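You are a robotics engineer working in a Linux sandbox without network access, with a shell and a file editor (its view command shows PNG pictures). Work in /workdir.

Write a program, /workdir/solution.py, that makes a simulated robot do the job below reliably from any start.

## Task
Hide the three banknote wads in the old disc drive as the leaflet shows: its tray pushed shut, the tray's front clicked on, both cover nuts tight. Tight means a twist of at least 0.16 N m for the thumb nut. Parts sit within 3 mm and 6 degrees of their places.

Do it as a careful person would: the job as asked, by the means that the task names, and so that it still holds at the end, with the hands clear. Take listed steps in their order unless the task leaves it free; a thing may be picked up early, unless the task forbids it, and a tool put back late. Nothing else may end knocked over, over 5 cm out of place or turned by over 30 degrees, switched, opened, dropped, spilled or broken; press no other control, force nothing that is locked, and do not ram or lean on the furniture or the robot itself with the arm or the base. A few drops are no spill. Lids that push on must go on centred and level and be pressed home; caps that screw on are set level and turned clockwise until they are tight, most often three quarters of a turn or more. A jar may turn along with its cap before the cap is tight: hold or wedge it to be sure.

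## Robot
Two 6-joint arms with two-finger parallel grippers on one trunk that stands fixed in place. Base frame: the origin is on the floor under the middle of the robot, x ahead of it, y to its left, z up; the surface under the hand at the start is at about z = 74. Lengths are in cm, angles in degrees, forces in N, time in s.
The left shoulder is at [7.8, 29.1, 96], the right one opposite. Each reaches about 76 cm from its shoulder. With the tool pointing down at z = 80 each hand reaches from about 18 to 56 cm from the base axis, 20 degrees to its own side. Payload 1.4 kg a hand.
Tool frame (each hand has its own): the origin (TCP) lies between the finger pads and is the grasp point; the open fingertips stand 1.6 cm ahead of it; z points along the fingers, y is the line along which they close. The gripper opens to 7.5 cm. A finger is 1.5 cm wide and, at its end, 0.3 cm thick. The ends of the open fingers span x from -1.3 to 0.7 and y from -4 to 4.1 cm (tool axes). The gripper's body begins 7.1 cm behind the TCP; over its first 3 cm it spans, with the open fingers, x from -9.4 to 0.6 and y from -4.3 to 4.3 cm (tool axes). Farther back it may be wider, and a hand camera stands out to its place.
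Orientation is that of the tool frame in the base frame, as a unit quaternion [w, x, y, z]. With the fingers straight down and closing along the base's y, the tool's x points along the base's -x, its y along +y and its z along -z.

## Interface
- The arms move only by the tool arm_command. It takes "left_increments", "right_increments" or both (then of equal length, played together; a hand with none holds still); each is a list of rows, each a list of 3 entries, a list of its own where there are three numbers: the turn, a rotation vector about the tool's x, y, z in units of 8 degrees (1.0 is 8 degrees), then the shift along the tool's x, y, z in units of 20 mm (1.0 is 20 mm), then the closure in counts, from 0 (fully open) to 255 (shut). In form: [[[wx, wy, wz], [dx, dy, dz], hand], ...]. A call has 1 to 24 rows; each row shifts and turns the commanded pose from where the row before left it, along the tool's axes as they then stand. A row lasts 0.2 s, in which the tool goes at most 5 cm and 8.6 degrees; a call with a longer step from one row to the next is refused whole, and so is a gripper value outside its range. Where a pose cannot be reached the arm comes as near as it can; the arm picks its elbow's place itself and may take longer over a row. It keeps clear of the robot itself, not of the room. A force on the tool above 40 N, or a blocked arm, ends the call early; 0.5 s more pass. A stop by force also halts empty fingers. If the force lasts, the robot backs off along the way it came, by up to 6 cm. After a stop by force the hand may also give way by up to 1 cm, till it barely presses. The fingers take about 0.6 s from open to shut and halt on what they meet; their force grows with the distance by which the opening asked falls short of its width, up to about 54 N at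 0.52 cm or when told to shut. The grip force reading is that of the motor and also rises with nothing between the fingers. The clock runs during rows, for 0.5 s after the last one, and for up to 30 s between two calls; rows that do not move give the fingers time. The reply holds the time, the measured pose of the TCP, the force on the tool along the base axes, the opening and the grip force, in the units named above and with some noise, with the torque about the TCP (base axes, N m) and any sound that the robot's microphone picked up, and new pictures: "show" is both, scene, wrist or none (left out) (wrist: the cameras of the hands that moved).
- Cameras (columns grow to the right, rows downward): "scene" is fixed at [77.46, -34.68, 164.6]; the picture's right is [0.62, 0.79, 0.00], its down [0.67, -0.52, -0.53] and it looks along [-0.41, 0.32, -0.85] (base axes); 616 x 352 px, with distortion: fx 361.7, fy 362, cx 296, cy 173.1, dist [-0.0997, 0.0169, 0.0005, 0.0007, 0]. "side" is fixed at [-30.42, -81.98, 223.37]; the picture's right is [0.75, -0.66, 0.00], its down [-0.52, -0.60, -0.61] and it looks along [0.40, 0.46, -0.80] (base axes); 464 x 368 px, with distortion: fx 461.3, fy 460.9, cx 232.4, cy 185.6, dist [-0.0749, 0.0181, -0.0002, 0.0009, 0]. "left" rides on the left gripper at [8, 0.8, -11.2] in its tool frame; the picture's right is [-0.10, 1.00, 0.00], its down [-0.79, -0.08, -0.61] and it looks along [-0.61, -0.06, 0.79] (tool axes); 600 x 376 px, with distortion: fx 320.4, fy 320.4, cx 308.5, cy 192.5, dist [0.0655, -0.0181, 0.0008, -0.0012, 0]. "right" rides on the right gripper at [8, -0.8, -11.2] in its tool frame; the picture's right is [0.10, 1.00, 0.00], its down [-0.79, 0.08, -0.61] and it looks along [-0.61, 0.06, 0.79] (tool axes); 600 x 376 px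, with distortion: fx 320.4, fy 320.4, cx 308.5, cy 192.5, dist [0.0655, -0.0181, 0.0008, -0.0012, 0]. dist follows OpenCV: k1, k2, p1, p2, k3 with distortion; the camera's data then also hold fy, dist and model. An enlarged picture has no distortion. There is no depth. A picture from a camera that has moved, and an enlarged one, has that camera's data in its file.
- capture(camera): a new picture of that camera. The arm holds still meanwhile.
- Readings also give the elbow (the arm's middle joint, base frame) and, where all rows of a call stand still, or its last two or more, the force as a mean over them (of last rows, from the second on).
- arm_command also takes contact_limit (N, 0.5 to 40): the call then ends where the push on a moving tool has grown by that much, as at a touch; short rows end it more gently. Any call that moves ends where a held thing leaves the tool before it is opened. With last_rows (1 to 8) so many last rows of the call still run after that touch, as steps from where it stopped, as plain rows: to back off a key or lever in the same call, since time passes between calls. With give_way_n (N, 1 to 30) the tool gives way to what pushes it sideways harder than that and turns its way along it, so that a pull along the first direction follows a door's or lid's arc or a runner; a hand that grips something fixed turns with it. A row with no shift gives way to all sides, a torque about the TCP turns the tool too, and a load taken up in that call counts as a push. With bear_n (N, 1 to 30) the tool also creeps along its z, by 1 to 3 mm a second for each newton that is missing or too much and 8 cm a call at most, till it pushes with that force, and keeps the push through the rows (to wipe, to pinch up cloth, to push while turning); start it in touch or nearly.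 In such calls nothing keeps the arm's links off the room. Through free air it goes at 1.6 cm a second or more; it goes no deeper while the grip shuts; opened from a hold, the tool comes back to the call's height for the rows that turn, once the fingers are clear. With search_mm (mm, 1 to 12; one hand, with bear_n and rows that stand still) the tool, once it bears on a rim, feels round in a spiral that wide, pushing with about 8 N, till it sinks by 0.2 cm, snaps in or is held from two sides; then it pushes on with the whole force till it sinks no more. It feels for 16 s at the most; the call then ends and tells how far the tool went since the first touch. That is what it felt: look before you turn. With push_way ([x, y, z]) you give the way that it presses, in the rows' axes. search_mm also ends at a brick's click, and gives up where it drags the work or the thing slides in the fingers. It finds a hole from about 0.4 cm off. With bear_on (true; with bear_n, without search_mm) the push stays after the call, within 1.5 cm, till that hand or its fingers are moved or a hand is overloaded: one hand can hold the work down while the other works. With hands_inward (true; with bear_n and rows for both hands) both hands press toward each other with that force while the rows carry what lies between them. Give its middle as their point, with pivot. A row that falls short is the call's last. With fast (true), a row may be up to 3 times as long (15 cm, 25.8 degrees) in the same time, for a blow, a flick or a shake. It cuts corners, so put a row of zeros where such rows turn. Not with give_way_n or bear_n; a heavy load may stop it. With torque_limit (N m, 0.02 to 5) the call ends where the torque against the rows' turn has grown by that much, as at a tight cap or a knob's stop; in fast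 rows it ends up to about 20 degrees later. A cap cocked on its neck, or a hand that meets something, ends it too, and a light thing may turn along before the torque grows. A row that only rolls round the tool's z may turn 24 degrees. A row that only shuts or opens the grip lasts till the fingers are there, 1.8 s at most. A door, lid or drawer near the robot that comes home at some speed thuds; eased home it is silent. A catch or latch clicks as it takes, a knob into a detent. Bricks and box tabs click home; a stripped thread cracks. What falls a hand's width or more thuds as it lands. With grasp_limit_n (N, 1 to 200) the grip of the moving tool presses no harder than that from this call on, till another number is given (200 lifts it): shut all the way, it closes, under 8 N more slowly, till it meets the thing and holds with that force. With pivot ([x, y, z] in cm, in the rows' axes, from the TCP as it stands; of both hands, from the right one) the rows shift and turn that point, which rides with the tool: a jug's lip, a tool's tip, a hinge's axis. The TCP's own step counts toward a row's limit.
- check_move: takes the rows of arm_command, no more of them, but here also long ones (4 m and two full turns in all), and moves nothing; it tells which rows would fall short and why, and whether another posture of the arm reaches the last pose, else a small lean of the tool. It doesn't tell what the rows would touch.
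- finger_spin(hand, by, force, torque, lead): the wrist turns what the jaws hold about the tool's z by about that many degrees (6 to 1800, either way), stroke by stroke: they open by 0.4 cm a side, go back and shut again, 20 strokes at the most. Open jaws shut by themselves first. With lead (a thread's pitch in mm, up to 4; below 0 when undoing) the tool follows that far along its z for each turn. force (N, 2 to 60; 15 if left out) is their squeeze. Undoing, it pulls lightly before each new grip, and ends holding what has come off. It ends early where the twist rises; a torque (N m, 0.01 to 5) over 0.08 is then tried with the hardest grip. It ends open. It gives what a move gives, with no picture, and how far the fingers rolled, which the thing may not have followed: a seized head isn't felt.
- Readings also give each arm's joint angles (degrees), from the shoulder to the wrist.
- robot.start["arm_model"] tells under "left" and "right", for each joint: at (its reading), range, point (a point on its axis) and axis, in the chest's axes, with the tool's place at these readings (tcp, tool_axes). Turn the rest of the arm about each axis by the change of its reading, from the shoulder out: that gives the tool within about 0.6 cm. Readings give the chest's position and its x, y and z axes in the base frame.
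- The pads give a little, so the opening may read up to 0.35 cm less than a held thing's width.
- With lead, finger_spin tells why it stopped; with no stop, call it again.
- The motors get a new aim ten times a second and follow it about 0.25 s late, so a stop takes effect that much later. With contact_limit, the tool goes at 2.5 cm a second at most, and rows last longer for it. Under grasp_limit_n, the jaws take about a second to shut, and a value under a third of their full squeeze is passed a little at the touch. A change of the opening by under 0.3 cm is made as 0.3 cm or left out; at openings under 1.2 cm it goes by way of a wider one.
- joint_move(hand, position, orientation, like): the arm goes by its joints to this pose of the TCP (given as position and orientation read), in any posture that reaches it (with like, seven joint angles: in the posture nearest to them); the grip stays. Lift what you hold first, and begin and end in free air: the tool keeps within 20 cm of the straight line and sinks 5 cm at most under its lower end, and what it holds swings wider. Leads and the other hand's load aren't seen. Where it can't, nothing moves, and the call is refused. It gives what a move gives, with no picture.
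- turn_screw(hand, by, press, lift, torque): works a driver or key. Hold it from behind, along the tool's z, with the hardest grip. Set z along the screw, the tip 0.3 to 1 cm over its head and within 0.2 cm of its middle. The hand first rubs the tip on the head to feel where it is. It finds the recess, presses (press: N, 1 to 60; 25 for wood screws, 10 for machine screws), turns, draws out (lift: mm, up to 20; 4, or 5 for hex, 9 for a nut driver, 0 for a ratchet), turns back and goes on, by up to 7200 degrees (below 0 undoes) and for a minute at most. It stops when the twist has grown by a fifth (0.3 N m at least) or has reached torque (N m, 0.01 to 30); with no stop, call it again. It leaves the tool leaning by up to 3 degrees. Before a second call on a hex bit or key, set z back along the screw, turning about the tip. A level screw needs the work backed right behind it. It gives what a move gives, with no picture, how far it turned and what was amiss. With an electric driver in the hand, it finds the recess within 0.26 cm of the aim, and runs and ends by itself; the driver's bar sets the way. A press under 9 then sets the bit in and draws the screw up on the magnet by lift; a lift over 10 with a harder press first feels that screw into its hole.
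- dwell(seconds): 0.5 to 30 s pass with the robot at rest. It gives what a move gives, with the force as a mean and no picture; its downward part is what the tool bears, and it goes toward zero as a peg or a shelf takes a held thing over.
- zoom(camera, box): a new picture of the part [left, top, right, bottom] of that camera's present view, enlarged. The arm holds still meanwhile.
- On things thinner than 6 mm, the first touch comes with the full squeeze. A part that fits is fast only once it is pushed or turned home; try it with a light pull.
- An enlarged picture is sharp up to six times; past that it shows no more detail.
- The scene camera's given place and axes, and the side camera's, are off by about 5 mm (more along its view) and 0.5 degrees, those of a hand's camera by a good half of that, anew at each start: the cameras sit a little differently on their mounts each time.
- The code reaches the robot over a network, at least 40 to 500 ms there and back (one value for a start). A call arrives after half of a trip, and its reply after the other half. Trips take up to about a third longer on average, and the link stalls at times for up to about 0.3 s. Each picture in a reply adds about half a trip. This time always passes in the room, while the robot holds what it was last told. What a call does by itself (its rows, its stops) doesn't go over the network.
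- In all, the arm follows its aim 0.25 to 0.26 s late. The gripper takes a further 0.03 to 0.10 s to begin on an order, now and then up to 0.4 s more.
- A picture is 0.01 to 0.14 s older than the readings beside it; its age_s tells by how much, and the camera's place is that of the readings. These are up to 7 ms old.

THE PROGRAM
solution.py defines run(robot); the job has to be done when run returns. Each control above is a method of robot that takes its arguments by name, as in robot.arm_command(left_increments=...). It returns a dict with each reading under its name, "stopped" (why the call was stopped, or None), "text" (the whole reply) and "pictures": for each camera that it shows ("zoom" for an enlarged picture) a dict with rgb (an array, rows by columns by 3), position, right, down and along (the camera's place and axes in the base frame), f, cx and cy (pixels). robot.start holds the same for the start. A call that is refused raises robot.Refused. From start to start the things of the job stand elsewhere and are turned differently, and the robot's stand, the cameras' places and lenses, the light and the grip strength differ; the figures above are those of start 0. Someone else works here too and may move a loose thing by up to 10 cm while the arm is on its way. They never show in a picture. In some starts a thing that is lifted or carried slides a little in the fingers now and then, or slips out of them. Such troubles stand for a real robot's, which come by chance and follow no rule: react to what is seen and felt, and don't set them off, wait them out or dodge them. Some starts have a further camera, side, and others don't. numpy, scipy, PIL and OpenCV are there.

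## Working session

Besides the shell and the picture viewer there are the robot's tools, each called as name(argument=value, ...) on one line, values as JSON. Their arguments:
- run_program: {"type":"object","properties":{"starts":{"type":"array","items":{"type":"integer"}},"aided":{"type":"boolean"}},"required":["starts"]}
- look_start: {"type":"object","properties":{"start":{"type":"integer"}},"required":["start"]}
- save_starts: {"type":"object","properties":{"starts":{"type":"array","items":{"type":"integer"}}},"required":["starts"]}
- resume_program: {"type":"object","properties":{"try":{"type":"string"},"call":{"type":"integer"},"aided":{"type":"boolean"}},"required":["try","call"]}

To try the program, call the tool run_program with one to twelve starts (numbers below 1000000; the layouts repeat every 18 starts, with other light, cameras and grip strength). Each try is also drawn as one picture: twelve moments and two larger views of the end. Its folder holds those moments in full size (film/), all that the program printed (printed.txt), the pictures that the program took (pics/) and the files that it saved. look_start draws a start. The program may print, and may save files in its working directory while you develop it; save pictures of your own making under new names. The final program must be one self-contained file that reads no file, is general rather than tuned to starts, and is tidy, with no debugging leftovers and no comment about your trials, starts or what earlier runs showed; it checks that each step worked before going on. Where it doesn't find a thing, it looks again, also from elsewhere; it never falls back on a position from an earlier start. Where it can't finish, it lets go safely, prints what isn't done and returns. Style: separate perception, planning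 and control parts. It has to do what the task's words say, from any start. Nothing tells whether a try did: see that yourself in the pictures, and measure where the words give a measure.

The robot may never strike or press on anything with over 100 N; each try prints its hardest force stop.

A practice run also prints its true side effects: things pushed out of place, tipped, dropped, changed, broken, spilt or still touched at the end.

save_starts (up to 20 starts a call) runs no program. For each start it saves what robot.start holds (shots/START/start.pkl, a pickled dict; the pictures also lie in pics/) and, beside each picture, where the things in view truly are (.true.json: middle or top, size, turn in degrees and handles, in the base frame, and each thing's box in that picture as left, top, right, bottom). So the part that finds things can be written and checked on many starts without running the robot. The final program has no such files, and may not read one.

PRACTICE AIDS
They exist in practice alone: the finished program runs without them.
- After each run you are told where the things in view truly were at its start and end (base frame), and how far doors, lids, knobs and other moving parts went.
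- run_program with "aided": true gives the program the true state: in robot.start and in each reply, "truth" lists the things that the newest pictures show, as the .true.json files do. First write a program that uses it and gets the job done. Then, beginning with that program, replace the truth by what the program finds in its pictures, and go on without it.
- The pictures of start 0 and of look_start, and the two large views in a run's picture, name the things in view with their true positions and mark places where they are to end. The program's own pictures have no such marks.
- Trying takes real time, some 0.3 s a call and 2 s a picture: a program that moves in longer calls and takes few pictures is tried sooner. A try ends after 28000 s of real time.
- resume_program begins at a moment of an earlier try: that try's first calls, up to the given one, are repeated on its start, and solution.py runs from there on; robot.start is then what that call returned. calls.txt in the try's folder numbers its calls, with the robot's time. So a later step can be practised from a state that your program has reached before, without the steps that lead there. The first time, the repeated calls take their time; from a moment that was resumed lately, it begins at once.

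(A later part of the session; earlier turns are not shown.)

```bash
cd /workdir && cat src/f_find.py
```

```text
class Part:
    """A loose part: what it looks like, how it is held and put in, and what is known of where it is.

    holds: frames in the part, each at the fingertips' lowest point with y along their closing, and the width there.
    approach: the offsets from the goal by which it is brought in. rests: the ways it can lie on a level surface.
    """

    def __init__(self, name, shape, goal, holds, squeeze, approach, rests=(np.eye(4),), symmetry=180):
        self.name, self.shape, self.goal, self.rests, self.symmetry = name, shape, goal, rests, symmetry
        self.holds, self.squeeze, self.approach = holds, squeeze, np.array(approach, float)
        self.radius = np.linalg.norm(shape.points[:, :2], axis=1).max()
        self.pose, self.doubt, self.grasp, self.tone, self.last_view = None, None, None, None, None
        self.seen, self.missed, self.inspected, self.slid = False, False, False, False

    @property
    def holder(self):
        return self.grasp and self.grasp.arm

    def rest_at(self, place):
        """The way of lying that comes nearest to this pose."""
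        return max(self.rests, key=lambda rest: rest[2, :3] @ place[2, :3])

    def levelled(self, place):
        """This pose without its lean."""
        rest = self.rest_at(place)
        return flat_pose(*place[:3, 3], yaw_of(place @ inverse(rest))) @ pose(R=rest[:3, :3])

    def trade(self, other):
        """Swaps what is known of this part and of one that looks like it."""
        for name in ("pose", "doubt", "tone"):
            mine = getattr(self, name)
            setattr(self, name, getattr(other, name))
            setattr(other, name, mine)

    def body(self, slack=None):
        return Body(self.shape, self.pose, None if slack is None else self.doubt + slack, self.holder is not None)

    def stand(self):
        """The room taken by the rails that the part lies on at first."""
        (x0, y0, _), (x1, y1, _) = self.shape.corners[[0, -1]]
        return Body(Shape([((x0, x1), (y0, y1), (-STAND_HEIGHT, -0.05), WOOD)]), self.pose)

    def is_unsure(self):
        """Whether it has slid in the hand and is too slender for the hand's camera to tell just how."""
        return self.slid and self.shape is FRONT

    def lying_spread(self, place, shift, lift, tilt, yaw):
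        """The covariance, along the part's axes, of a part that lies on a level surface."""
        A = adjoint(pose(R=place[:3, :3].T))
        return A @ spread((shift, shift, lift), (tilt, tilt, yaw if self.symmetry else 0.1)) @ A.T

    def held_spread(self, slide):
        """The covariance, along the part's axes, of a part that may have slid so far between the pads."""
        A = adjoint(inverse(self.pose) @ pose(PAD_MIDDLE))
        return A @ spread(np.array([1, 0.3, 1]) * slide, np.array([3, 12, 3]) * slide) @ A.T

    def goals(self, yaw=0.0):
        """The poses that count as its goal: any turn of a round part, else the one nearest to this yaw."""
        if not self.symmetry:
            return [self.goal @ flat_pose(0, 0, 0, angle) for angle in range(0, 360, 30)]
        flip = self.shape is CARD and abs(wrap(yaw - yaw_of(self.goal))) > 90
        return [self.goal @ flat_pose(0, 0, 0, 180 * flip)]


class Scene:
    """The board, the drive with its tray, the loose parts and the stands that some of them lay on."""

    def __init__(self, parts):
        self.parts, self.tray_out, self.stands = parts, TRAY_TRAVEL, []

    def fixed(self):
        tray = pose((0, -self.tray_out, 0))
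        return [Body(BOARD), Body(DRIVE), Body(TRAY, tray), Body(TRAY_BED, tray)]

    def lying(self, but=None):
        return [part for part in self.parts if part is not but and part.pose is not None and part.holder is None]

    def solids(self, but=None):
        return self.fixed() + [part.body() for part in self.lying(but)]

    def near(self, points, margin, but):
        """The solids that come within margin of the box round these points."""
        low, high = points.min(0) - margin, points.max(0) + margin
        outlines = ((body, body.corners()[:, :len(low)]) for body in self.solids(but) + self.stands)
        return [body for body, outline in outlines if (outline.min(0) < high).all() and (outline.max(0) > low).all()]

    def settled(self, part, place):
        """The pose in which a part comes to lie if it is let down from this level one: it may lean on things."""
        box = apply(pose(R=flat_pose(0, 0, 0, -yaw_of(place))[:3, :3] @ place[:3, :3]), part.shape.corners)
        spots = apply(flat_pose(*place[:3, 3], yaw_of(place)), grid(*(steps(r - 0.3, 0.25) for r in box.max(0)[:2]), [0]))
        eye = place[:3, 3] - UP * 2000
        rays = unit(spots - eye)
        underside = eye[2] + rays[:, 2] * part.shape.cast(apply(inverse(place), eye), rays @ place[:3, :3])[0]
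        lifts = np.c_[spots[:, :2] - place[:2, 3], self.surface(spots[:, :2], part) - underside]
        planes = ConvexHull(np.vstack([lifts[np.isfinite(underside)], -50 * UP])).equations
        *normal, offset = min(planes[planes[:, 2] > 0.05], key=lambda plane: -plane[3] / plane[2])
        tilt = np.degrees(np.cross(UP, normal)) * (normal[2] < 0.999)
        return pose(place[:3, 3] - UP * offset / normal[2], turn(*tilt) @ place[:3, :3])

    def clearance(self, points, but=None):
        """Least distance, up to 2 cm, from these points to the table, anything on it, the leaflet or the wall."""
        x, y, z = points.T
        room = min(z.min() + BOARD_THICKNESS, (BOARD_X[1] + 2.5 + 0.5 * z - x).min(), BOARD_Y[1] + 9 - y.max())
        return min(2.0, room, *(body.shape.distance(apply(inverse(body.pose), points)).min()
                                for body in self.near(points, 2, but)))

    def surface(self, places, but=None):
        """Height of what lies uppermost at each of these places (x, y)."""
        heights, eye = np.full(len(places), -BOARD_THICKNESS), np.r_[np.mean(places, axis=0), 2000]
        rays = unit(np.c_[places, np.zeros(len(places))] - eye)
        for body in self.near(places, 0.5, but):
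            back = inverse(body.pose)
            depth = body.shape.cast(apply(back, eye), rays @ back[:3, :3].T)[0]
            heights = np.maximum(heights, eye[2] + depth * rays[:, 2])
        return heights


def locate_board(picture, scene):
    """The world's pose in the robot's base frame, from the fixed camera, and how well it matches."""
    camera, height = camera_pose(picture), TABLE_TOP + BOARD_THICKNESS
    view = View(picture, inverse(pose((47, 0, height))) @ camera)
    A = adjoint(inverse(view.carrier))
    doubt = A @ spread((25, 25, 0.1), (0.05, 0.05, 15)) @ A.T + spread(0.6, 0.5)
    match = register(view, scene.solids(), doubt, 24, steps(15, 3), heights=(0,), tries=5)
    world, eye = camera @ inverse(view.carrier), camera[:3, 3]
    middle = eye + (world[:3, 3] - eye) * (height - eye[2]) / (world[2, 3] - eye[2])
    return flat_pose(*middle, yaw_of(world)), match


def tone(view, body, others):
    """A body's colour, as logarithms of red and blue over green less those of the board.

    It is None where most of the body is hidden or would look like what lies behind it, as black does on shaded steel.
    """
    pixels = view.pixels(apply(view.to_camera(body), body.shape.corners))
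    pixels = grid(*np.linspace(pixels.min(0), pixels.max(0), 36).T)
    rays = unit(np.c_[(pixels - view.centre) / view.focal, np.ones(len(pixels))])
    (depth, paint), (other_depth, other_paint) = view.cast([body], rays), view.cast(others, rays)
    within = view.shows(pixels) & np.isfinite(depth)
    alike = (abs(paint - other_paint).sum(1) < 30) | ((other_paint == STEEL).all(1) & (body.shape is FRONT))
    own = within & (depth < other_depth) & ~alike
    places = grid(np.arange(*BOARD_X, 1.3)[1:-1], np.arange(*BOARD_Y, 1.3)[1:-1], [0])
    board, bare = view.colours(Body(BOARD), places, [*others, body])
    if own.sum() < max(30, 0.35 * within.sum()) or bare.sum() < 20:
        return None
    colour = np.log((np.median(view.sample(pixels[None])[0][own], axis=0) + 1) / (np.median(board[bare], axis=0) + 1))
    return colour[[0, 2]] - colour[1]


def yellowness(colour):
    return colour[0] + 0.4 * colour[1]


def looks_like(part, colour):
    """Tells the black front from a shadow on the blue board, and a wad from one of the other colour."""
    if colour is None:
        return False
    if part.shape is FRONT:
        return colour[0] - colour[1] > 0.2
    if part.shape in (THICK_WAD, SLIM_WAD):
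        return colour[1] < -0.25 and (part.tone is None or abs(yellowness(colour) - yellowness(part.tone)) < 0.12)
    return True


def sort_wads(first, second, slim):
    """Makes the yellowest of the three wads the slim one, and the thick one nearer to the tray the first."""
    yellowest = max((first, second, slim), key=lambda wad: yellowness(wad.tone))
    if yellowest is not slim:
        yellowest.trade(slim)
        for wad in (yellowest, slim):
            wad.pose = flat_pose(*wad.pose[:2, 3], 0, yaw_of(wad.pose)) @ wad.rests[0]
            wad.doubt = wad.doubt + wad.lying_spread(wad.pose, 0.2, 0.1, 0.2, 1)
    if first.pose[1, 3] > second.pose[1, 3]:
        first.trade(second)


def numerals_side(view, body):
    """Above zero if a wad's dark numerals lie on its -x side, as in the leaflet."""
    (near, near_seen), (far, far_seen) = (
        view.colours(body, grid(side * np.arange(1.3, 2.3, 0.1), steps(1.9, 0.1), body.shape.high[-1:, 2]), [body])
        for side in SIDES)
    seen = near_seen & far_seen
    return np.log(far[seen, 0].mean() / near[seen, 0].mean()) if seen.sum() > 100 else 0.0


def candidates(view, part, scene, centre, reach, highest):
    """Likely places of a part within reach of centre, from a coarse scan of the view."""
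    found, tile = [], 14.0
    for middle in centre + grid(*(steps(max(0.0, r - tile / 2), tile) for r in np.broadcast_to(reach, 2))):
        local = apply(inverse(view.camera), np.c_[middle + grid(steps(5, 2.5), steps(5, 2.5)), np.zeros(25)])
        shown = (local[:, 2] > 3) & view.shows(view.pixels(local))
        if shown.sum() < 2:
            continue
        seen_at, distance = apply(view.camera, local[shown]).mean(0), np.linalg.norm(local[shown], axis=1).mean()
        small = view.reduced(int(np.ceil(min(part.radius, 6) * view.focal[0] / distance / 45)))
        step = 2.5 * distance / small.focal[0]
        places = middle + grid(steps(tile / 2, step), steps(tile / 2, step))
        places = np.c_[places, scene.surface(places, part)]
        places = places[(places[:, 2] < highest) & (places[:, 0] < BOARD_X[1] - 1)]
        yaws = np.arange(0, min(180, part.symmetry + 1), 9 if part.radius < 6 else 6)
        for yaw, rest in itertools.product(yaws, part.rests[:3]) if len(places) else ():
            body = Body(part.shape, flat_pose(*seen_at, yaw) @ rest)
            edges = body.edges(small, [body, Body(GROUND)]).thinned(50)
            scores = small.scan([edges], (places - seen_at) @ view.camera[:3, :3])
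            found += [(scores[k], flat_pose(*places[k], yaw)) for k in peaks(scores, places, 2, part.radius)]
    if not found:
        return []
    apart = np.array([np.r_[place[:2, 3], part.radius / 2 * np.cos(np.radians(2 * yaw_of(place) + (0, 90)))]
                      for _, place in found])
    return [found[k][1] for k in peaks([score for score, _ in found], apart, 6, 0.5 * part.radius)]


def fit_part(view, part, scene, place, tilt=0.2):
    """Fits a part that lies near this pose, with the camera held fixed."""
    tilt += min(8.0, tilt_of(place @ inverse(part.rest_at(place))))
    on_stand = part.rests[0][2, 3] > -part.shape.corners[:, 2].min()
    body = Body(part.shape, place, part.lying_spread(place, 1.0, 0.03 + 0.2 * on_stand + tilt / 12, tilt, 8))
    track(view, [body], spread(1e-3, 1e-3), (7, 5, 3, 2, 1.5), scene.solids(part))
    return body


def let_down(view, part, scene, place):
    """Where a part comes to lie that shows in the view as it would at this level pose."""
    eye, sights = view.camera[:3, 3], apply(place, part.shape.corners) - view.camera[:3, 3]
    for _ in range(3):
        corners = apply(scene.settled(part, place), part.shape.corners)
        seen = eye + sights * (corners[:, 2:] - eye[2]) / sights[:, 2:]
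        before, after = ((points - points.mean(0)) @ (1, 1j, 0) for points in (corners, seen))
        place = pose(seen.mean(0), turn(z=np.angle(np.vdot(before, after), deg=True))) @ shifted(place, -corners.mean(0))
    return scene.settled(part, place)


def fit_any_way_up(view, part, scene, place):
    """The best fit of a part near this pose in each of the ways it can lie."""
    asides, floor = (-0.5, 0, 0.5) if len(part.rests) > 1 else (0,), place @ inverse(part.rest_at(place))
    return [max((fit_part(view, part, scene, floor @ flat_pose(aside, 0, 0, yaw) @ rest) for aside in asides),
                key=lambda body: body.evidence) for rest in part.rests for yaw in (0, 180)]


def fit_lengthwise(view, part, scene, place):
    """The best fit of a long part that may lie some way off this pose along its length."""
    level = part.levelled(place)
    return max((fit_part(view, part, scene, scene.settled(part, level @ pose((0, along, 0)))) for along in steps(7, 0.7)),
               key=lambda body: body.evidence)


def is_seen_through(view, body, solids):
    """Whether the view shows edges that the body would hide if it were truly there."""
    hidden, found = 0.0, 0.0
    for solid in solids:
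        edges = solid.edges(view, solids)
        local = apply(view.to_camera(solid), edges.points)
        behind = view.cast([body], unit(local))[0] < np.linalg.norm(local, axis=1) - 0.02
        hidden += edges.in_picture(view)[2][behind].sum()
        found += edges.search(view, 1.5)[2][behind].sum()
    return found > 0.55 * hidden + 2


def search(view, part, scene, centre, reach, highest=0.1):
    """The best fit of a part within reach of centre, on a surface no higher than highest, or None."""
    def plausible(body):
        if view.share_shown(body) < (0.45 if part.radius > 7 else 0.8):
            return False
        solids = scene.solids(part)
        return (looks_like(part, tone(view, body, solids)) and not is_seen_through(view, body, solids)
                and scene.clearance(apply(body.pose, np.vstack([part.shape.points, inside])), part) > -0.45)

    inside, fits = (part.shape.corners + part.shape.corners.mean(0) * 9) / 10, []
    for place, rest in itertools.product(candidates(view, part, scene, centre, reach, highest), part.rests[:3]):
        level = fit_part(view, part, scene, place @ rest)
        leaning = fit_part(view, part, scene, let_down(view, part, scene, place @ rest), 12) if highest > 1 else level
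        fits.append(leaning if leaning.match > level.match + 0.06 else level)
    for body in sorted(fits, key=lambda fit: -fit.evidence):
        if body.match < 0.4 or not plausible(body):
            continue
        if part.shape is FRONT:
            body = fit_lengthwise(view, part, scene, body.pose)
        if part.symmetry > 180:
            body = max([body, *fit_any_way_up(view, part, scene, body.pose)], key=lambda fit: fit.evidence)
        if part.shape in (THICK_WAD, SLIM_WAD) and numerals_side(view, body) < 0:
            body = fit_part(view, part, scene, body.pose @ flat_pose(0, 0, 0, 180))
        if body.match > (0.5 if part.shape is FRONT else 0.6):
            return body
    return None


class Eye:
    """A hand's camera. Each look tells where the hand and the parts in view truly are."""

    BOARD_SLACK = spread((0.1, 0.1, 0.02), (0.05, 0.05, 0.4))

    def __init__(self, arm, other, scene, picture):
        self.arm, self.other, self.scene = arm, other, scene
        self.mount = find_mount(picture, inverse(arm.read_pose) @ camera_pose(picture), arm.opening)[0]
        self.view, self.match = None, 0.0

    def look(self, picture):
        """Takes in a picture. Returns False if it shows the scene otherwise than expected."""
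        arm = self.arm
        expected, doubt = arm.filter.expect(arm.joints, arm.lean)
        self.view = view = View(picture, expected, self.mount)
        view.hide_gripper(arm.opening)
        view.hide_other_hand(self.other.tool, self.other.opening)
        fixed = self.scene.fixed()
        fixed[0].spread = self.BOARD_SLACK
        parts = {part: part.body(part.held_spread(0.03) if part.holder else part.lying_spread(part.pose, 0.05, 0.02, 0.1, 0.4))
                 for part in self.scene.parts if part.pose is not None and part.holder in (None, arm) and not part.missed}
        for part, body in parts.items():
            if body.held:
                self._find_in_hand(part, body, fixed)
        bodies = fixed + [body for body in parts.values() if view.share_shown(body) > 0]
        self.match = self._place_camera(bodies, doubt)
        if self.match >= 0.4:
            arm.filter.learn(view.carrier, view.doubt)
        else:
            view.carrier = expected
        for part, body in parts.items():
            if self.match >= 0.4 or body.held:
                self._note(part, body)
        may_be_hidden = any(part.missed and part.radius > 9 for part in self.scene.parts)
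        return self.match >= 0.4 or may_be_hidden or sum(body.seen for body in bodies if not body.held) < 50

    def _find_in_hand(self, part, body, fixed):
        """Looks further afield for a held part, unless it looks just as it did in the last view."""
        def fit(place, slide, reaches=(7, 5, 3, 2, 1.5)):
            trial = Body(part.shape, place, part.doubt + part.held_spread(slide), held=True)
            track(self.view, [trial], spread(1e-3, 1e-3), reaches, fixed)
            return trial

        earlier, part.last_view = part.last_view, self.view
        if earlier is not None and self.view.likeness(earlier, body) > 0.8:
            return
        staying, about = fit(part.pose, 0.06, (3, 2, 1.5)), pose(PAD_MIDDLE)
        slides = [about @ pose((x, 0, z), turn(y=angle)) @ inverse(about)
                  for x, z, angle in grid((-0.5, 0, 0.5), (0, 0.5), (-12, 0, 12))]
        best = max((fit(slide @ part.pose, 0.4) for slide in slides), key=lambda trial: trial.match)
        if best.match > max(0.4, staying.match + 0.12):
            body.pose, body.spread = best.pose, part.doubt + part.held_spread(0.3)
            part.slid |= abs(best.corners() - part.body().corners()).max() > 0.45
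        else:
            body.pose, body.spread = staying.pose, part.doubt + part.held_spread(0.06)

    def _place_camera(self, bodies, doubt):
        view, resting = self.view, [body for body in bodies if not body.held]
        sigma = np.sqrt(np.diag(doubt))
        reach = 2.5 * (sigma[:3].max() + np.radians(sigma[3:].max()) * max(0.0, view.carrier[2, 3]))
        expected, places = view.carrier, [body.pose for body in bodies]
        if reach < 0.6:
            track(view, bodies, doubt)
            if overall_match(resting) > 0.55:
                return overall_match(resting)
            view.carrier = expected
            for body, place in zip(bodies, places):
                body.pose = place
        wide = reach > 2.5
        register(view, bodies, doubt, np.clip(reach, 1.2, 7), steps(2.5 * sigma[3:].max() - 2, 3) if wide else (0,),
                 heights=(-2, 0, 2) if wide else (-0.5, 0.5), coarse=2 if wide else 1, tries=5 if wide else 3)
        return overall_match(resting)

    def _note(self, part, body):
        part.seen = body.match > 0.45 and body.seen > 1.5 * part.radius
        if part.seen:
            part.pose, part.doubt = body.pose, body.doubt


def find(views, part, scene, centre, reach, highest=0.1, wary=True):
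    """Searches these views for a part and notes its best fit. Returns whether there is one.

    Any dark gap looks a little like the black front, so a wary search asks for more evidence of it.
    """
    fits = [(search(view, part, scene, np.array(centre, float), reach, highest), view) for view in views]
    fits = [(body, view) for body, view in fits if body is not None and body.evidence > 20 * (wary and part.shape is FRONT)]
    if fits:
        body, view = max(fits, key=lambda fit: fit[0].evidence)
        part.pose, part.doubt = body.pose, body.doubt + part.lying_spread(body.pose, 0.25, 0.05, 0.2, 1.5)
        part.seen, part.missed, part.inspected = True, False, False
        part.tone = tone(view, body, scene.solids(part)) if part.tone is None else part.tone
    return bool(fits)


def find_in_air(view, part, scene, place):
    """Where a view shows a part that the other hand holds out at about this place."""
    fits = [Body(part.shape, moved(place, np.r_[aside, 0, 0, 0, 0, 0]), spread(0.35, 2)) for aside in (-0.4, 0, 0.4)]
    for body in fits:
        track(view, [body], spread(1e-3, 1e-3), (10, 7, 5, 3, 2), scene.solids(), [view.carrier, place])
    best = max(fits, key=lambda body: body.evidence)
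    return best.pose if best.match > 0.5 else place


def find_tray(view, scene):
    """How far the tray stands out of the drive, and how well it matches there."""
    board, drive, tray, bed = scene.fixed()
    shifts = np.outer(scene.tray_out - np.arange(0, TRAY_TRAVEL + 0.1, 0.1), (0, 1, 0))
    scores = view.scan([body.edges(view, [board, drive, tray, bed]) for body in (tray, bed)], shifts @ view.camera[:3, :3])
    tray.pose = bed.pose = shifted(tray.pose, shifts[scores.argmax()])
    tray.spread = bed.spread = spread((0.03, 0.5, 0.03), 0.1)
    match = track(view, [tray, bed], spread(1e-3, 1e-3), others=[board, drive])
    return -np.average([tray.pose[1, 3], bed.pose[1, 3]], weights=[1 / tray.doubt[1, 1], 1 / bed.doubt[1, 1]]), match
```

```bash
cd /workdir && cat src/c_models.py && cat mk.sh build.sh ck.py ed.py
```

```text
def brackets(y, half, arm, thickness, z, colour):
    """Four corner brackets round a pocket with these half sizes."""
    boxes = []
    for a, b in CORNERS:
        inner, outer = np.array(half) * (a, b), np.add(half, thickness) * (a, b)
        boxes.append(((inner[0], outer[0]), (y + inner[1] - b * arm, y + outer[1]), z, colour))
        boxes.append(((inner[0] - a * arm, inner[0]), (y + inner[1], y + outer[1]), z, colour))
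    return boxes


def wall(x, y):
    return [(x, y, (0, 4.12), STEEL), (x, y, (4.12, 4.14), BRIGHT)]


def wad(height, colour):
    """A stack of notes: shaded sides under a brighter top note."""
    x, y = (-3.24, 3.24), (-2.54, 2.54)
    return Shape([(x, y, (0, height - 0.02), np.multiply(colour, (0.62, 0.72, 0.62))), (x, y, (height - 0.02, height), colour)])


TABLE_TOP, BOARD_THICKNESS, STAND_HEIGHT = 74.0, 0.8, 0.6
BOARD_X, BOARD_Y = (-18.48, 11.48), (-43.0, 37.0)
POCKETS, STUDS, STUD_TOP = (-4.4, 2.6), [(-5.2, 8.7), (5.2, 8.7)], 5.1
THREAD_LENGTH, THREAD_PITCH = 0.6, 0.1
TRAY_TRAVEL, TRAY_MIDDLE, TRAY_FACE = 12.5, -3.12, -10.0

BOARD = Shape([(BOARD_X, BOARD_Y, (-BOARD_THICKNESS, -0.02), WOOD),
               (np.add(BOARD_X, (0.56, -0.56)), np.add(BOARD_Y, (0.56, -0.56)), (-0.1, 0), BLUE),
               *(((a * 7.35, a * 8.15), (b * 7.6, b * 10.05), (0, 0.8), WOOD) for a, b in CORNERS),
               *(((a * 5.4, a * 8.15), (b * 10.05, b * 10.85), (0, 0.8), WOOD) for a, b in CORNERS)])
DRIVE = Shape([((-7.3, 7.3), (-10, 10), (0, 0.26), STEEL), *wall((-7.3, 7.3), (9.73, 10)),
               *(box for a in SIDES for box in wall((a * 7.03, a * 7.3), (-10, 10))),
               *(((a * 6.23, a * 7.03), (-9.9, 4.2), (2.47, 2.72), BLACK) for a in SIDES),
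               *(box for y in POCKETS for box in brackets(y, (3.36, 2.66), 1.2, 0.25, (0.26, 0.81), BLACK))],
              [*((a * 4.8, y, 0.49, (0.26, 1.5), BLACK) for a in SIDES for y in (-7.8, 6.6)),
               (-4.8, 6.6, 0.2, (1.5, 2.0), BLACK), (4.8, -7.8, 0.2, (1.5, 2.0), BLACK),
               *((x, y, 0.68, (0.26, 4.2), BLACK) for x, y in STUDS),
               *((x, y, 0.29, (4.2, STUD_TOP), BRIGHT) for x, y in STUDS)])
TRAY = Shape([((-6.39, 6.39), (TRAY_FACE, 3.77), (2.82, 3.64), BLACK),
              ((-4, 4), (-10.9, TRAY_FACE), (2.84, 3.04), BLACK)],
             [(a * 3.0, -10.55, 0.21, (3.04, 3.85), BLACK) for a in SIDES], [(0, TRAY_MIDDLE, 6.13, (3.0, 3.64))])
TRAY_BED = Shape(brackets(TRAY_MIDDLE, (3.33, 2.62), 0.97, 0.25, (3.05, 3.35), BLACK),
                 [(0, TRAY_MIDDLE, 5.6, (3.02, 3.05), BEIGE)])
THICK_WAD, SLIM_WAD = wad(1.07, NOTE_GREEN), wad(0.58, NOTE_YELLOW)
CARD = Shape([((-5.6, 5.6), (-8, 8), (0, 0.17), GREEN),
              *(((a * 0.8, a * 2.8), (-a * 3.81, -a * 5.81), (0.17, 0.33), BLACK) for a in SIDES),
              *(((a * 3.53, a * 4.19), (a * 3.04, a * 5.59), (0.17, 0.56), WHITE) for a in SIDES)],
             [(0, 0, 1.4, (0.17, 1.1), GREEN), (0, 0, 1.4, (1.1, 1.12), BRIGHT)],
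             [(a * 4.8, -a * 7.2, 0.3, (0, 0.17)) for a in SIDES])
COVER = Shape([((-7.56, 7.56), (-10.12, 10.12), (1.2, 1.4), BEIGE), ((-0.91, 0.91), (-4.04, 4.29), (1.4, 2.58), BLACK),
               *(((a * 7.35, a * 7.56), (-10.12, 10.12), (0, 1.2), BEIGE) for a in SIDES),
               ((-7.56, 7.56), (9.91, 10.12), (0, 1.2), BEIGE)],
              bores=[(x, 8.59, 0.41, (1.2, 1.4)) for x, _ in STUDS])
FRONT = Shape([((0.45, 0.6), (-7.15, 7.15), (-0.76, 0.76), BLACK), ((-0.6, 0.45), (-4.12, 4.12), (-0.4, 0.76), BLACK),
               *(((-0.6, 0.45), (a * 4.12, a * 7.15), (-0.76, 0.76), BLACK) for a in SIDES),
               ((0.6, 0.61), (-6, 6), (-0.11, 0.11), BRIGHT)],
              [(-0.1, a * 3.0, 0.27, z, HOLE) for a in SIDES for z in ((-0.405, -0.4), (0.76, 0.765))])
NUT = Shape(cylinders=[(0, 0, 0.62, (0, 0.4), BRASS), (0, 0, 1.16, (0.4, 1.39), BRASS), (0, 0, 0.33, (1.46, 1.47), BLACK)])
UPRIGHT, UPSIDE_DOWN = pose((0, 0, 0.76)), pose((0, 0, 0.76), turn(y=180))
FACE_UP, FACE_DOWN = pose((0, 0, 0.6), turn(y=-90)), pose((0, 0, 0.6), turn(y=90))
GROUND = Shape([((-300, 300), (-300, 300), (-1.0, -0.9), BLUE)])

# A finger in tool axes, with y counted outward from its pad: its outline seen from the hand's camera, and
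# cross sections given as z, front x, back x and thickness.
FINGER_OUTLINE = np.array([(0.7, 2.42, -5.4), (0.68, 0.74, -1.35), (0.64, 0.27, 1.4), (0.64, 0, 1.4),
                           (-0.46, 0, 1.4), (-1.72, 0, 0.01), (-2.55, 0.06, -0.9), (-4.12, 0.17, -2.7)])
FINGER_SECTIONS = np.array([(1.53, 0.64, -0.46, 0.27), (-1.35, 0.68, -2.95, 0.74), (-5.4, 0.7, -7.2, 2.42),
                            (-7.1, 0.7, -9.4, 3.0)])
HAND_POINTS = np.vstack([grid((-9.4, -4.4, 0.6), (-4.3, 0, 4.3), (-7.1, -10.1)),
                         grid((6.0,), (-3, 0, 3), (-12.5,)), grid((10.0,), (-3, 0, 3), (-9.5, -12.5))])
HAND_OUTLINE = np.vstack([grid((0.6,), (-4, 4), (1.5,)), grid((-8, -4.4, 0.6), (-5.9, 5.9), (-4, -10)),
                          grid((9.6,), (-3, 3), (-10.5, -12.5))])
PAD_MIDDLE, CAMERA_PLACE = np.array([0.0, 0.0, 1.1]), np.array([8.0, 0.0, -11.2])
WIDEST = 7.49


def finger_points(opening, side, heights):
    """Corners of one finger's cross sections at these places along the tool."""
    front, back, thickness = (np.interp(-heights, -FINGER_SECTIONS[:, 0], column) for column in FINGER_SECTIONS.T[1:])
    return np.vstack([np.c_[back + (front - back) * share, side * (opening / 2 + thickness * out), heights]
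                      for share in (0, 0.5, 1) for out in (0, 1)])


def gripper_points(opening):
    heights = np.r_[FINGER_SECTIONS[0, 0] - np.arange(10) * 0.5, -4.2, -5.4]
    return np.vstack([*(finger_points(opening, side, heights) for side in SIDES), HAND_POINTS])


def room_from_trunk(tools):
    """How far a hand at these poses (base frame) stays from the robot's bench and from the arms' columns on it."""
    x, y, z = np.moveaxis(tools[:, :3, :3] @ HAND_OUTLINE.T + tools[:, :3, 3:], 1, 0)
    return np.minimum(np.maximum(x - 17.3, z - 85.5), np.maximum(np.hypot(x - 6, abs(y) - 30) - 6.6, z - 103.3)).min(1)


class Kinematics:
    """One arm: a turning base, three parallel joints and two wrist joints whose axes cross."""

    def __init__(self, model, chest):
        self.used = [k for k, (low, high) in enumerate(model["range"]) if high > low]
        self.limits = np.array(model["range"])[self.used]
        self.zero = np.array(model["at"])[self.used]
        self.axes = unit(np.array(model["axis"])[self.used]) @ chest[:3, :3].T
        self.points = apply(chest, np.array(model["point"])[self.used])
        self.tool = chest @ pose(model["tcp"], Rotation.from_matrix(np.transpose(model["tool_axes"])).as_matrix())
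        straight = np.r_[self.zero[:4], self.limits[4].mean(), self.zero[5]]
        (self.tool, self.axes, self.points), self.zero = self.chain(straight), straight
        self.wrist = self.points[5] + self.axes[5] * ((self.points[4] - self.points[5]) @ self.axes[5])
        self.out = np.cross(self.axes[1], UP)
        links = np.diff(np.vstack([self.points[:4], self.wrist]), axis=0)
        self.links = links @ self.out - 1j * links[:, 2]
        self.straight_elbow = self.zero[2] - np.degrees(np.angle(self.links[2] / self.links[1]))

    def chain(self, joints):
        """The tool's pose, the joints' axes and a point on each, for one posture or an array of them."""
        angles = np.radians(joints - self.zero)
        turns = Rotation.from_rotvec((self.axes * angles[..., None]).reshape(-1, 3)).as_matrix()
        links = np.zeros((*angles.shape, 4, 4))
        links[..., :3, :3], links[..., 3, 3] = turns.reshape(*angles.shape, 3, 3), 1
        links[..., :3, 3] = self.points - np.einsum("...ij,...j->...i", links[..., :3, :3], self.points)
        for k in range(1, 6):
            links[..., k, :, :] = links[..., k - 1, :, :] @ links[..., k, :, :]
        axes, points = (np.einsum("...ij,...j->...i", links[..., :3, :3], v) for v in (self.axes, self.points))
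        return links[..., 5, :, :] @ self.tool, axes, points + links[..., :3, 3]

    def forward(self, joints):
        return self.chain(joints)[0]

    def jacobian(self, joints):
        """The tool's twist, along its own axes, for one degree of each joint."""
        tool, axes, points = self.chain(joints)
        return np.vstack([tool[:3, :3].T @ np.radians(np.cross(axes, tool[:3, 3] - points)).T, tool[:3, :3].T @ axes.T])

    def solve(self, tool):
        """Joint angles for one tool pose or an array of them; a pose out of reach gets a straight elbow."""
        motion = tool.reshape(-1, 4, 4) @ inverse(self.tool)
        wrist = motion[:, :3, :3] @ self.wrist + motion[:, :3, 3] - self.points[0]
        base = np.arctan2(wrist @ np.cross(self.axes[0], self.out), wrist @ self.out)
        frame = self.axes[[4, 1, 5]]
        rest = Rotation.from_rotvec(-base[:, None] * self.axes[0]).as_matrix() @ motion[:, :3, :3]
        pitch, swing, roll = Rotation.from_matrix(frame @ rest @ frame.T).as_euler("YXZ").T
        offset, upper, fore, hand = self.links
        span = np.hypot(wrist[:, 0], wrist[:, 1]) - 1j * wrist[:, 2] - offset - hand * np.exp(1j * pitch)
        cosine = (abs(span) ** 2 - abs(upper) ** 2 - abs(fore) ** 2) / (2 * abs(upper * fore))
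        elbow = np.arccos(np.clip(cosine, -1, 1)) - np.angle(fore / upper)
        shoulder = np.angle(span / (upper + fore * np.exp(1j * elbow)))
        joints = self.zero + np.degrees(np.c_[base, shoulder, elbow, pitch - shoulder - elbow, swing, roll])
        middle = self.limits.mean(1)
        return (middle + wrap(joints - middle)).reshape(*tool.shape[:-2], 6)

    def room(self, joints):
        """How far, in degrees, the postures are from each joint's limit or from a straight elbow."""
        low = np.where(np.arange(6) == 2, self.straight_elbow + 14, self.limits[:, 0])
        return np.minimum(joints - low, self.limits[:, 1] - joints)

    def weight_torques(self, joints):
        """Rough torques (N m) of the links' weights about the joints."""
        tool, axes, points = self.chain(joints)
        masses = ((1, 1.2, points[..., 1:3, :].mean(-2)), (2, 1.0, points[..., 2:4, :].mean(-2)),
                  (3, 0.4, points[..., 3, :]), (5, 1.0, tool[..., :3, :] @ (-4.4, 0, -13, 1)))
        return sum(0.0981 * mass * (np.cross(centre[..., None, :] - points, -UP) * axes).sum(-1) * (np.arange(6) <= link)
                   for link, mass, centre in masses)

#!/bin/bash
# mk.sh [-r run_dir step] ['python text'] : debug build, optionally resuming at a step of an earlier run
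cd /workdir; : > v/extra.py
if [ "$1" = -r ]; then python3 - $2 $3 <<'PY'
import pickle,sys,base64
S=pickle.load(open(f'runs/{sys.argv[1]}/rec.pkl','rb'))['check'][int(sys.argv[2])]
open('v/extra.py','w').write('\nRESUME = %r\n'%base64.b64encode(pickle.dumps(S)));print('resume at call',S['n'])
PY
shift 3; fi
echo "$1" >> v/extra.py
./build.sh $EXP v/extra.py exp/debug.py
#!/bin/bash
# build.sh [experiment files]: solution.py = src + extra files
cd /workdir && cat src/*.py "$@" > solution.py && python3 -c "import ast;ast.parse(open('solution.py').read())" && wc -l solution.py
from dev import *
def load(run,step):
    R=pickle.load(open(f'runs/{run}/rec.pkl','rb'));S=R['check'][step]
    class Rb: pass
    r=Rb();r.start=S['start'];scene=Scene(make_parts());scene.tray_out=S['tray']
    arms=[Arm(r,n,S['world']) for n in ('left','right')]
    for a,s in zip(arms,S['arms']): a.filter.state,a.filter.doubt,a.filter.last=s['f'];vars(a).update(s['v'])
    for p,s in zip(scene.parts,S['parts']): vars(p).update(s)
    scene.stands=[Body(p.stand().shape,T) for p,T in zip(scene.parts[2:4],S['stands'])]
    return R,scene,arms,Planner(arms,scene)
f=lambda T:f'[{T[0,3]:.2f} {T[1,3]:.2f} {T[2,3]:.2f} y{yaw_of(T):.1f} t{tilt_of(T):.1f}]'
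def edit(p,*pairs):
    s=open(p).read()
    for a,b in pairs:
        assert s.count(a)==1,(p,a,s.count(a))
        s=s.replace(a,b)
    open(p,'w').write(s)
def cut(p,a,b,new):
    s=open(p).read();assert s.count(a)==1,(p,a,s.count(a));i=s.index(a);j=s.index(b,i+1) if b else len(s)
    open(p,'w').write(s[:i]+new+s[j:])
```

```bash
cd /workdir && ls runs | tail -30 && cat t_plan.py && cat exp/debug.py
```

```text
029_start1
029_start10
029_start12
029_start13
029_start2
029_start4
030_start37
030_start40
030_start46
030_start49
031_start36
031_start38
031_start39
031_start41
031_start48
031_start49
032_start42
032_start43
032_start44
032_start45
033_start59
033_start60
033_start61
033_start62
033_start63
033_start65
033_start68
033_start69
033_start70
033_start71
from dev import *
class R: pass
for s in map(int,sys.argv[1:]):
    st=start(s);T=truth(s);O=np.r_[[x for x in T if x['name']=='old disc drive'][0]['centre'][:2],74.8]
    r=R();r.start=st;arms=[Arm(r,h,pose(O)) for h in ('left','right')];S=Scene(make_parts());P=Planner(arms,S)
    names=['green','green','card','slim','front','cover','nut','nut'];used=[]
    dflt={'card':(4,-33.5),'cover':(2,25.15),'nut':(-14,-19.5),'slim':(-11,-33),'green':(-12.7,30.5)}
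    for p,n in zip(S.parts,names):
        c=sorted([t for t in T if n in t['name'] and t not in used],key=lambda t:t['centre'][1])
        if c: t=c[0];used.append(t);xy=np.array(t['centre'][:2])-O[:2];yaw=t['yaw']+90
        else: xy=dflt[n];yaw=0;t={}
        p.pose=flat_pose(*xy,.68 if n in('card','slim') else 0,yaw)
        if n=='front': p.pose=flat_pose(*xy,0,yaw-90)@FACE_UP if t.get('tilt',0)>45 else flat_pose(-14.15,0,.76,180)
        if n in('card','slim'): S.stands.append(p.stand())
    o=[];t=time.time()
    for p,n in zip(S.parts,names):
        if n=='slim':S.tray_out=0
        x=n
        if n=='front':
            m=p.pose[:3,3];place=flat_pose(0,0,0,yaw_of(p.pose));across=place[:3,0]*-np.sign(place[0,0])
            x+=' views '+''.join((lambda a:a.name[0] if a else '-')(P.viewpoint(p.body().corners(),m+unit(across*side+UP)*22)[0]) for side in (.7,-.7,1.1,-.3))
        if n=='front' and p.rest_at(p.pose) is not UPRIGHT:
            t1=time.time();g,g2,place=P.turn_over(p)
            if g is None:x+=' NOROLL';p.pose=flat_pose(-14.15,0,.76,180)
            else:
                x+=f"\n   over {time.time()-t1:.1f}s {g.arm.name[0]}{g.pitch:+d} y{g.frame[1,3]} {g.arm.filter.joints(p.pose@g.tool).round()} {g.arm.filter.joints(place@g.tool).round()} -> {g2.pitch:+d} {g2.arm.filter.joints(place@g2.tool).round()} @{place[:3,3]+O} z{(place@g.tool)[:3,2]} {(place@g2.tool)[:3,2]}"
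                p.grasp=g2;p.pose=inverse(g2.tool);gl=P.goal_in_hand(p);st=P.place_aside(p);p.grasp=None;p.pose=st
                x+=f" direct={gl is not None} aside({st[0,3]:.0f},{st[1,3]:.0f},{yaw_of(st):.0f})\n  "
        for k in range(3):
            g,place,final=P.transfer(p)
            if g is None: x+=' NONE';p.pose=p.goal;break
            el=[g.arm.filter.joints(Q@g.tool)[2] for Q in (p.pose,place)]
            x+=f" {g.arm.name[0]}{g.pitch:+d}h{yaw_of(place@g.tool):.0f}e{el[0]:.0f}/{el[1]:.0f}"
            p.pose=place
            if final:break
            x+=f"@({place[0,3]:.0f},{place[1,3]:.0f})"
        if n=='nut':g,h,sp=P.stroke(p);x+=f' S{g.arm.name[0]}{g.pitch:+d}h{h}/{sp}'
        o.append(x)
    v=''.join((lambda a:a.name[0] if a else '-')(P.viewpoint(grid((x-6,x+6),(y-18,y+18),[0]),(x,y,0)+unit(np.array([-.4,0,1]))*36,[a])[0]) for x in (-12,2) for a,y in zip(arms,(19,-22)))
    print(s,O[:2],round(time.time()-t),v,' | '.join(o),flush=True)


import pickle as _pickle, traceback as _tb, base64 as _b64, time as _time
np.set_printoptions(suppress=True, precision=2, linewidth=200)
LOG, _D = [], {'depth': 0, 'rec': None, 'job': None, 'base': 0, 'check': {}}
class _Recorder:
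    def __init__(self, robot): self._r = robot; self.start = robot.start; self.Refused = robot.Refused; self.calls = []
    def __getattr__(self, name):
        def call(**kw):
            r = getattr(self._r, name)(**kw); self.calls.append((name, kw, r))
            if r.get('stopped'): _say('STOPPED', r['stopped'])
            if r.get('heard'): _say('SOUND', r.get('heard')); _print(_n(), r.get('heard'))
            if 'out of reach' in r['text']: _say('SHORT', [l for l in r['text'].split('\n') if 'out of reach' in l])
            return r
        return call
def _n(): return _D['base'] + len(_D['rec'].calls)
_LOGF = open('log.txt', 'w'); _print = print
def print(*a):
    _print(*a, file=_LOGF); _LOGF.flush()
    if not str(a[0]).startswith('====='): _print(_n(), *[str(x)[-700:] for x in a])
def _say(*a): _print('%4d' % _n(), '  ' * _D['depth'], *a, file=_LOGF)
def _fmt(x):
    if isinstance(x, Part): return x.name
    if isinstance(x, Arm): return x.name
    if isinstance(x, Grasp): return f'<{x.arm.name} p{x.pitch} h{yaw_of(x.tool):.0f} w{x.width}>'
    if isinstance(x, np.ndarray) and x.shape == (4, 4): return f'[{x[0,3]:.2f} {x[1,3]:.2f} {x[2,3]:.2f} y{yaw_of(x):.1f} t{tilt_of(x):.1f}]'
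    if isinstance(x, (float, np.floating)): return f'{x:.2f}'
    if isinstance(x, (tuple, list)): return '(' + ' '.join(map(_fmt, x[:6 if len(x) < 9 else 1])) + ')'
    if isinstance(x, np.ndarray) and x.size > 12: return '..'
    if isinstance(x, np.ndarray): return str(x).replace('\n', '')
    if isinstance(x, (View, Scene)): return type(x).__name__
    return str(x)
def _trace(cls, name, before=True, extra=None):
    f = getattr(cls, name, None) if cls else globals().get(name)
    if f is None: return
    def g(*a, **k):
        args = ' '.join(_fmt(x) for x in (a[1:] if cls else a)); n0 = _n()
        if before: _say(name, args)
        _D['depth'] += 1
        try: r = f(*a, **k)
        finally: _D['depth'] -= 1
        if not before or r is not None: _say(name, '' if before else args, '->', _fmt(r), f'({_n() - n0})', extra(*a) if extra else '')
        return r
    if cls: setattr(cls, name, g)
    else: globals()[name] = g
for _name in [k for k, v in vars(Job).items() if callable(v) and not isinstance(v, staticmethod) and k not in ('__init__', 'steps', 'look', 'load', 'travel', 'park', 'spot', 'persist', 'view_round')]: _trace(Job, _name)
_off = lambda arm, T, *a: offset_between(arm.tool, T)
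for _name in ('settle', 'lower', 'push'): _trace(Arm, _name, False, _off)
_trace(Arm, 'is_tied', False); _trace(Arm, 'wring', False, lambda arm, p, *a: 'twist %.2f' % arm.twist_about(p)); _trace(Arm, 'turn_against', False, lambda arm, *a: 'twist %.2f' % arm.twist_about(apply(arm.tool, PAD_MIDDLE)))
_trace(Arm, 'shut', False, lambda arm, *a: (arm.opening, arm.reply[arm.name + '_grip_force']))
_trace(Planner, 'transfer', False); _trace(Planner, 'turn_over', False); _trace(Planner, 'place_aside', False); _trace(Planner, 'stroke', False); _trace(None, 'find', False, lambda v, p, *a: (_fmt(p.pose), p.tone)); _trace(None, 'find_tray', False); _trace(None, 'find_in_air', False)
_look = Eye.look
_note = Eye._note
def _note2(self, part, body):
    _note(self, part, body)
    if body.seen: _D['notes'].append((self.scene.parts.index(part), body.pose, body.held, body.match, body.seen))
Eye._note = _note2
def _look2(self, picture):
    _D['notes'] = []; before = self.arm.tool; ok = _look(self, picture); v = self.view
    txt = ' '.join(f"{self.scene.parts[i].name.split()[-1]}{'*' * h}:{m:.2f}/{s:.0f}" + (_fmt(v.carrier @ T if h else T) if h or self.scene.parts[i] is _D.get('part') else '') for i, T, h, m, s in _D['notes'])
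    _say('look', self.arm.name, f'{self.match:.2f}' + '' if ok else 'FAILED %.2f' % self.match, offset_between(before, v.carrier), txt)
    LOG.append(dict(n=_n(), k=len(_D['rec'].calls) - 1, arm=self.arm.name, carrier=v.carrier, mount=self.mount, opening=self.arm.opening, notes=_D['notes'], tray=self.scene.tray_out, ok=ok, joints=self.arm.joints, aim=self.arm.aim))
    return ok
Eye.look = _look2
_pick = Job.pick
def _pick2(self, part, *a): _D['part'] = part; return _pick(self, part, *a)
Job.pick = _pick2
_send = Arm.send
def _send2(self, aims, *a, **k):
    r = _send(self, aims, *a, **k); _D.setdefault('path', []).append((_n(), self.name, self.tool, self.joints, self.aim, self.opening)); return r
Arm.send = _send2
def _state(job):
    return dict(n=_n(), start=_D['start'], world=job.world, parked=[a.name for a in job.parked], tray=job.scene.tray_out, stands=[b.pose for b in job.scene.stands],
                arms=[dict(f=(a.filter.state, a.filter.doubt, a.filter.last), mount=job.eyes[a].mount, v={k: v for k, v in vars(a).items() if k not in ('robot', 'kinematics', 'filter', 'reply')}) for a in job.arms],
                parts=[{k: getattr(p, k) for k in ('pose', 'doubt', 'tone', 'seen', 'missed', 'inspected')} for p in job.scene.parts])
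_init, _steps = Job.__init__, Job.steps
def _init2(self, robot):
    S = globals().get('RESUME')
    if S is None:
        _D['start'] = {k: v for k, v in dict(robot.start).items() if k not in ('pictures', 'text', 'truth')}
        return _init(self, robot)
    S = _pickle.loads(_b64.b64decode(S)); _D['base'] = S['n']; robot.start = _D['start'] = S['start']; _D['skip'] = S['step']
    self.scene = Scene(make_parts()); self.world = S['world']; self.scene.tray_out = S['tray']; self.robot = robot
    self.arms = [Arm(robot, n, self.world) for n in ('left', 'right')]; self.eyes = {}
    for a, s in zip(self.arms, S['arms']):
        a.filter.state, a.filter.doubt, a.filter.last = s['f']; vars(a).update(s['v'])
        e = self.eyes[a] = Eye.__new__(Eye); e.other = self.arms[a is self.arms[0]]; e.arm, e.scene, e.mount, e.view, e.match = a, self.scene, s['mount'], None, 0.0
    for p, s in zip(self.scene.parts, S['parts']): vars(p).update(s)
    self.scene.stands = [Body(sh, T) for sh, T in zip((p.stand().shape for p in self.scene.parts[2:4]), S['stands'])] if S['stands'] else []
    self.planner = Planner(self.arms, self.scene); self.parked = {a for a in self.arms if a.name in S['parked']}
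def _steps2(self):
    def wrapped(k, name, f):
        def g():
            _D['check'].setdefault(k, dict(_state(self), step=k)); print('=====', k, name, 'call', _n(), 'cpu %.0f' % _time.process_time()); f()
        return name, g
    return [wrapped(k, *s) for k, s in enumerate(_steps(self)) if _D.get('skip', 0) <= k <= globals().get('LAST', 99) and k not in globals().get('SKIP', ())]
Job.__init__, Job.steps = _init2, _steps2
_inner_run = run
def run(robot):
    rec = _D['rec'] = _Recorder(robot)
    try: _inner_run(rec)
    except Exception: print(_tb.format_exc())
    print('end', _n(), 'cpu %.0f' % _time.process_time())
    _pickle.dump(dict(start=dict(robot.start), calls=rec.calls, log=LOG, check=_D['check'], path=_D.get('path'), base=_D['base']), open('rec.pkl', 'wb'))
```

```bash
cd /workdir && cp -r src old/src_ctx11a && export OMP_NUM_THREADS=1 && (python3 t_plan.py 0 1 2 3 4 5 6 7 8 > v/plan_a.txt 2>&1 & python3 t_plan.py 9 10 11 12 13 14 15 16 17 > v/plan_b.txt 2>&1; wait); cat v/plan_a.txt v/plan_b.txt | grep -v '^   over'
```

```text
0 [43.3  3. ] 6 lrlr green l+5h-0e134/52 | green l+0h-0e129/65 | card r+0h-60e85/62 | slim r+10h-0e136/65 | front views llll
   r+0h-0e95/68 | cover l+0h-90e98/60 | nut r+20h90e136/57 Sl+0h80/150 | nut l+5h-60e63/63 Sl+5h80/150
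1 [38.3 -7. ] 6 lrlr green r+0h-0e52/94 | green l+5h-90e148/62 | card r+0h-30e91/93 | slim r-5h-0e128/84 | front views rlrl
   r+20h-0e59/124 | cover l+10h-90e109/57 | nut r-5h-0e140/72 Sr+0h160/150 | nut r+5h150e147/61 Sl+10h70/150
2 [48.3 -7. ] 4 lrlr green l+0h-90e112/104@(-13,17) r+10h-0e58/75 | green l+25h-0e140/59 | card r+5h-60e61/65 | slim r+5h-0e113/60 | front views lrll r+0h90e100/111@(-7,-21) r+0h-0e112/63 | cover l+30h-90e83/48 | nut r+5h150e130/62 Sl+5h70/150 | nut r+30h60e132/57 Sl+30h20/100
3 [48.3  3. ] 2 lrlr green l+20h-0e123/61 | green l+10h-0e125/62 | card r+20h30e89/61 | slim r+15h-0e129/53 | front views lllr l+30h-0e118/52 | cover l+15h-90e82/58 | nut r+25h60e127/56 Sl+0h80/150 | nut l+15h-0e69/58 Sl+20h50/140
4 [53.3  8. ] 2 lrlr green l-10h90e117/53 | green l+15h-0e118/61 | card r+35h30e92/58 | slim r+35h-0e138/54 | front views llll l+30h-0e112/51 | cover l-10h90e51/58 | nut l-5h90e58/87 Sl+0h90/150 | nut l+25h-0e77/65 Sl+30h40/110
5 [53.3 -7. ] 8 lrlr green l+0h30e101/81@(-11,15) r+15h-0e53/63 | green l+35h-0e142/57 | card r+20h-0e66/64 | slim r+15h-0e112/58 | front views rrlr r+0h-90e87/90@(-5,-21) r+10h-0e90/60 | cover l+0h90e56/93@(-7,23) r+35h90e45/65 | nut r+20h60e122/60 Sl+20h30/130 | nut r+40h60e129/53 Sl+40h10/80
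6 [48.3  3. ] 6 lrlr green l+20h-0e139/61 | green l+10h-0e131/62 | card r+20h30e89/61 | slim r+15h-0e129/53 | front views lrlr
   r+20h-0e57/82 | cover l+15h-90e82/58 | nut l+20h-0e56/104 Sl+0h80/150 | nut l+15h-0e62/58 Sl+20h50/140
7 [43.3 -2. ] 6 lrlr green l+20h-90e139/61 | green l+5h-0e135/60 | card r+0h-30e76/65 | slim r+0h-0e124/62 | front views lrlr
   r+0h-0e126/77 | cover l+10h-90e97/57 | nut r+10h60e140/59 Sl+0h70/150 | nut l+15h-0e61/70 Sl+10h50/150
8 [48.3 -7. ] 3 lrlr green r+20h-0e49/91 | green l+25h-0e140/59 | card r+5h-60e61/65 | slim r+5h-0e113/60 | front views lrll r+0h90e100/111@(-7,-21) r+0h-0e112/63 | cover l+30h-90e82/48 | nut r+5h150e130/62 Sl+5h70/150 | nut r+30h60e132/57 Sl+30h20/100
9 [48.3 -2. ] 3 lrlr green l+25h-0e139/50 | green l+15h-0e134/57 | card r+0h-60e59/52 | slim r+10h-0e122/59 | front views lrll r+0h-90e88/112@(-7,-21) r+5h-0e109/65 | cover l+25h-90e82/57 | nut r+20h60e133/64 Sl+0h70/150 | nut l+20h-0e61/58 Sl+25h30/110
10 [53.3 -7. ] 10 lrlr green r+25h90e48/63 | green l+0h-90e97/91@(-13,17) r+20h-0e60/56 | card r+20h-0e66/64 | slim r+15h-0e112/58 | front views rrlr
   r+20h-0e48/80 | cover l+0h90e55/93@(-7,23) r+35h90e45/65 | nut r+20h60e118/60 Sl+20h30/130 | nut r+40h60e117/53 Sl+40h10/80
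11 [ 43.3 -12. ] 3 lrlr green r+0h-0e61/84 | green r-10h-90e55/101 | card r+0h-30e64/84 | slim r+0h-0e116/81 | front views rrrr r-10h-0e140/72 | cover l+30h-90e98/55 | nut r+0h30e138/72 Sr+0h150/150 | nut r+15h60e141/62 Sr+15h110/150
12 [43.3 -7. ] 4 lrlr green r+10h-0e50/92 | green l+0h-90e137/115@(-13,17) r+5h-0e63/71 | card r+0h-30e72/76 | slim r+0h-0e121/73 | front views llll r+0h90e111/124@(-7,-21) r+0h-0e126/84 | cover l+20h-90e98/55 | nut r+0h150e138/81 Sl+0h70/150 | nut r+20h60e137/58 Sl+20h30/130
13 [53.3  3. ] 3 lrlr green l+30h-0e114/59 | green l+15h-0e116/47 | card r+30h30e85/63 | slim r+25h-0e128/51 | front views llll r+5h-90e64/93@(-7,-21) r+20h-0e95/63 | cover l-20h90e53/59 | nut l+25h60e48/75 Sl+5h80/150 | nut l+25h-0e70/56 Sl+35h30/100
14 [53.3  3. ] 6 lrlr green l+0h90e96/114@(-13,17) l+30h-0e116/59 | green l+20h-0e126/60 | card r+30h30e85/63 | slim r+25h-0e128/51 | front views lllr
   r+20h-0e94/63 | cover l-20h90e53/59 | nut r+35h60e120/60 Sl+5h80/150 | nut l+25h-0e70/56 Sl+35h30/100
15 [48.3  3. ] 3 lrlr green l+20h-90e141/55 | green l-5h90e117/76 | card r+20h30e89/61 | slim r+15h-0e129/53 | front views lllr l+30h-0e118/52 | cover l+15h-90e82/58 | nut l+20h-0e55/103 Sl+0h80/150 | nut l+15h-0e65/58 Sl+20h50/140
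16 [53.3 -2. ] 4 lrlr green l+0h30e97/89@(-11,15) r+25h-0e56/72 | green l+25h-0e132/55 | card r+20h30e66/53 | slim r+20h-0e121/56 | front views lrlr r+0h90e74/92@(-7,-21) r+15h-0e93/63 | cover l-20h90e56/54 | nut r+25h60e125/55 Sl+10h40/150 | nut l+30h-0e69/56 Sl+35h20/90
17 [53.3 -7. ] 8 lrlr green r+25h90e48/63 | green l+35h-0e141/57 | card r+20h-0e66/64 | slim r+15h-0e112/58 | front views rrlr r+0h-90e87/97@(-7,-21) r+10h-0e97/60 | cover l+0h90e56/93@(-7,23) r+35h90e45/65 | nut r+20h60e133/60 Sl+20h30/130 | nut r+40h60e118/53 Sl+40h10/80
```

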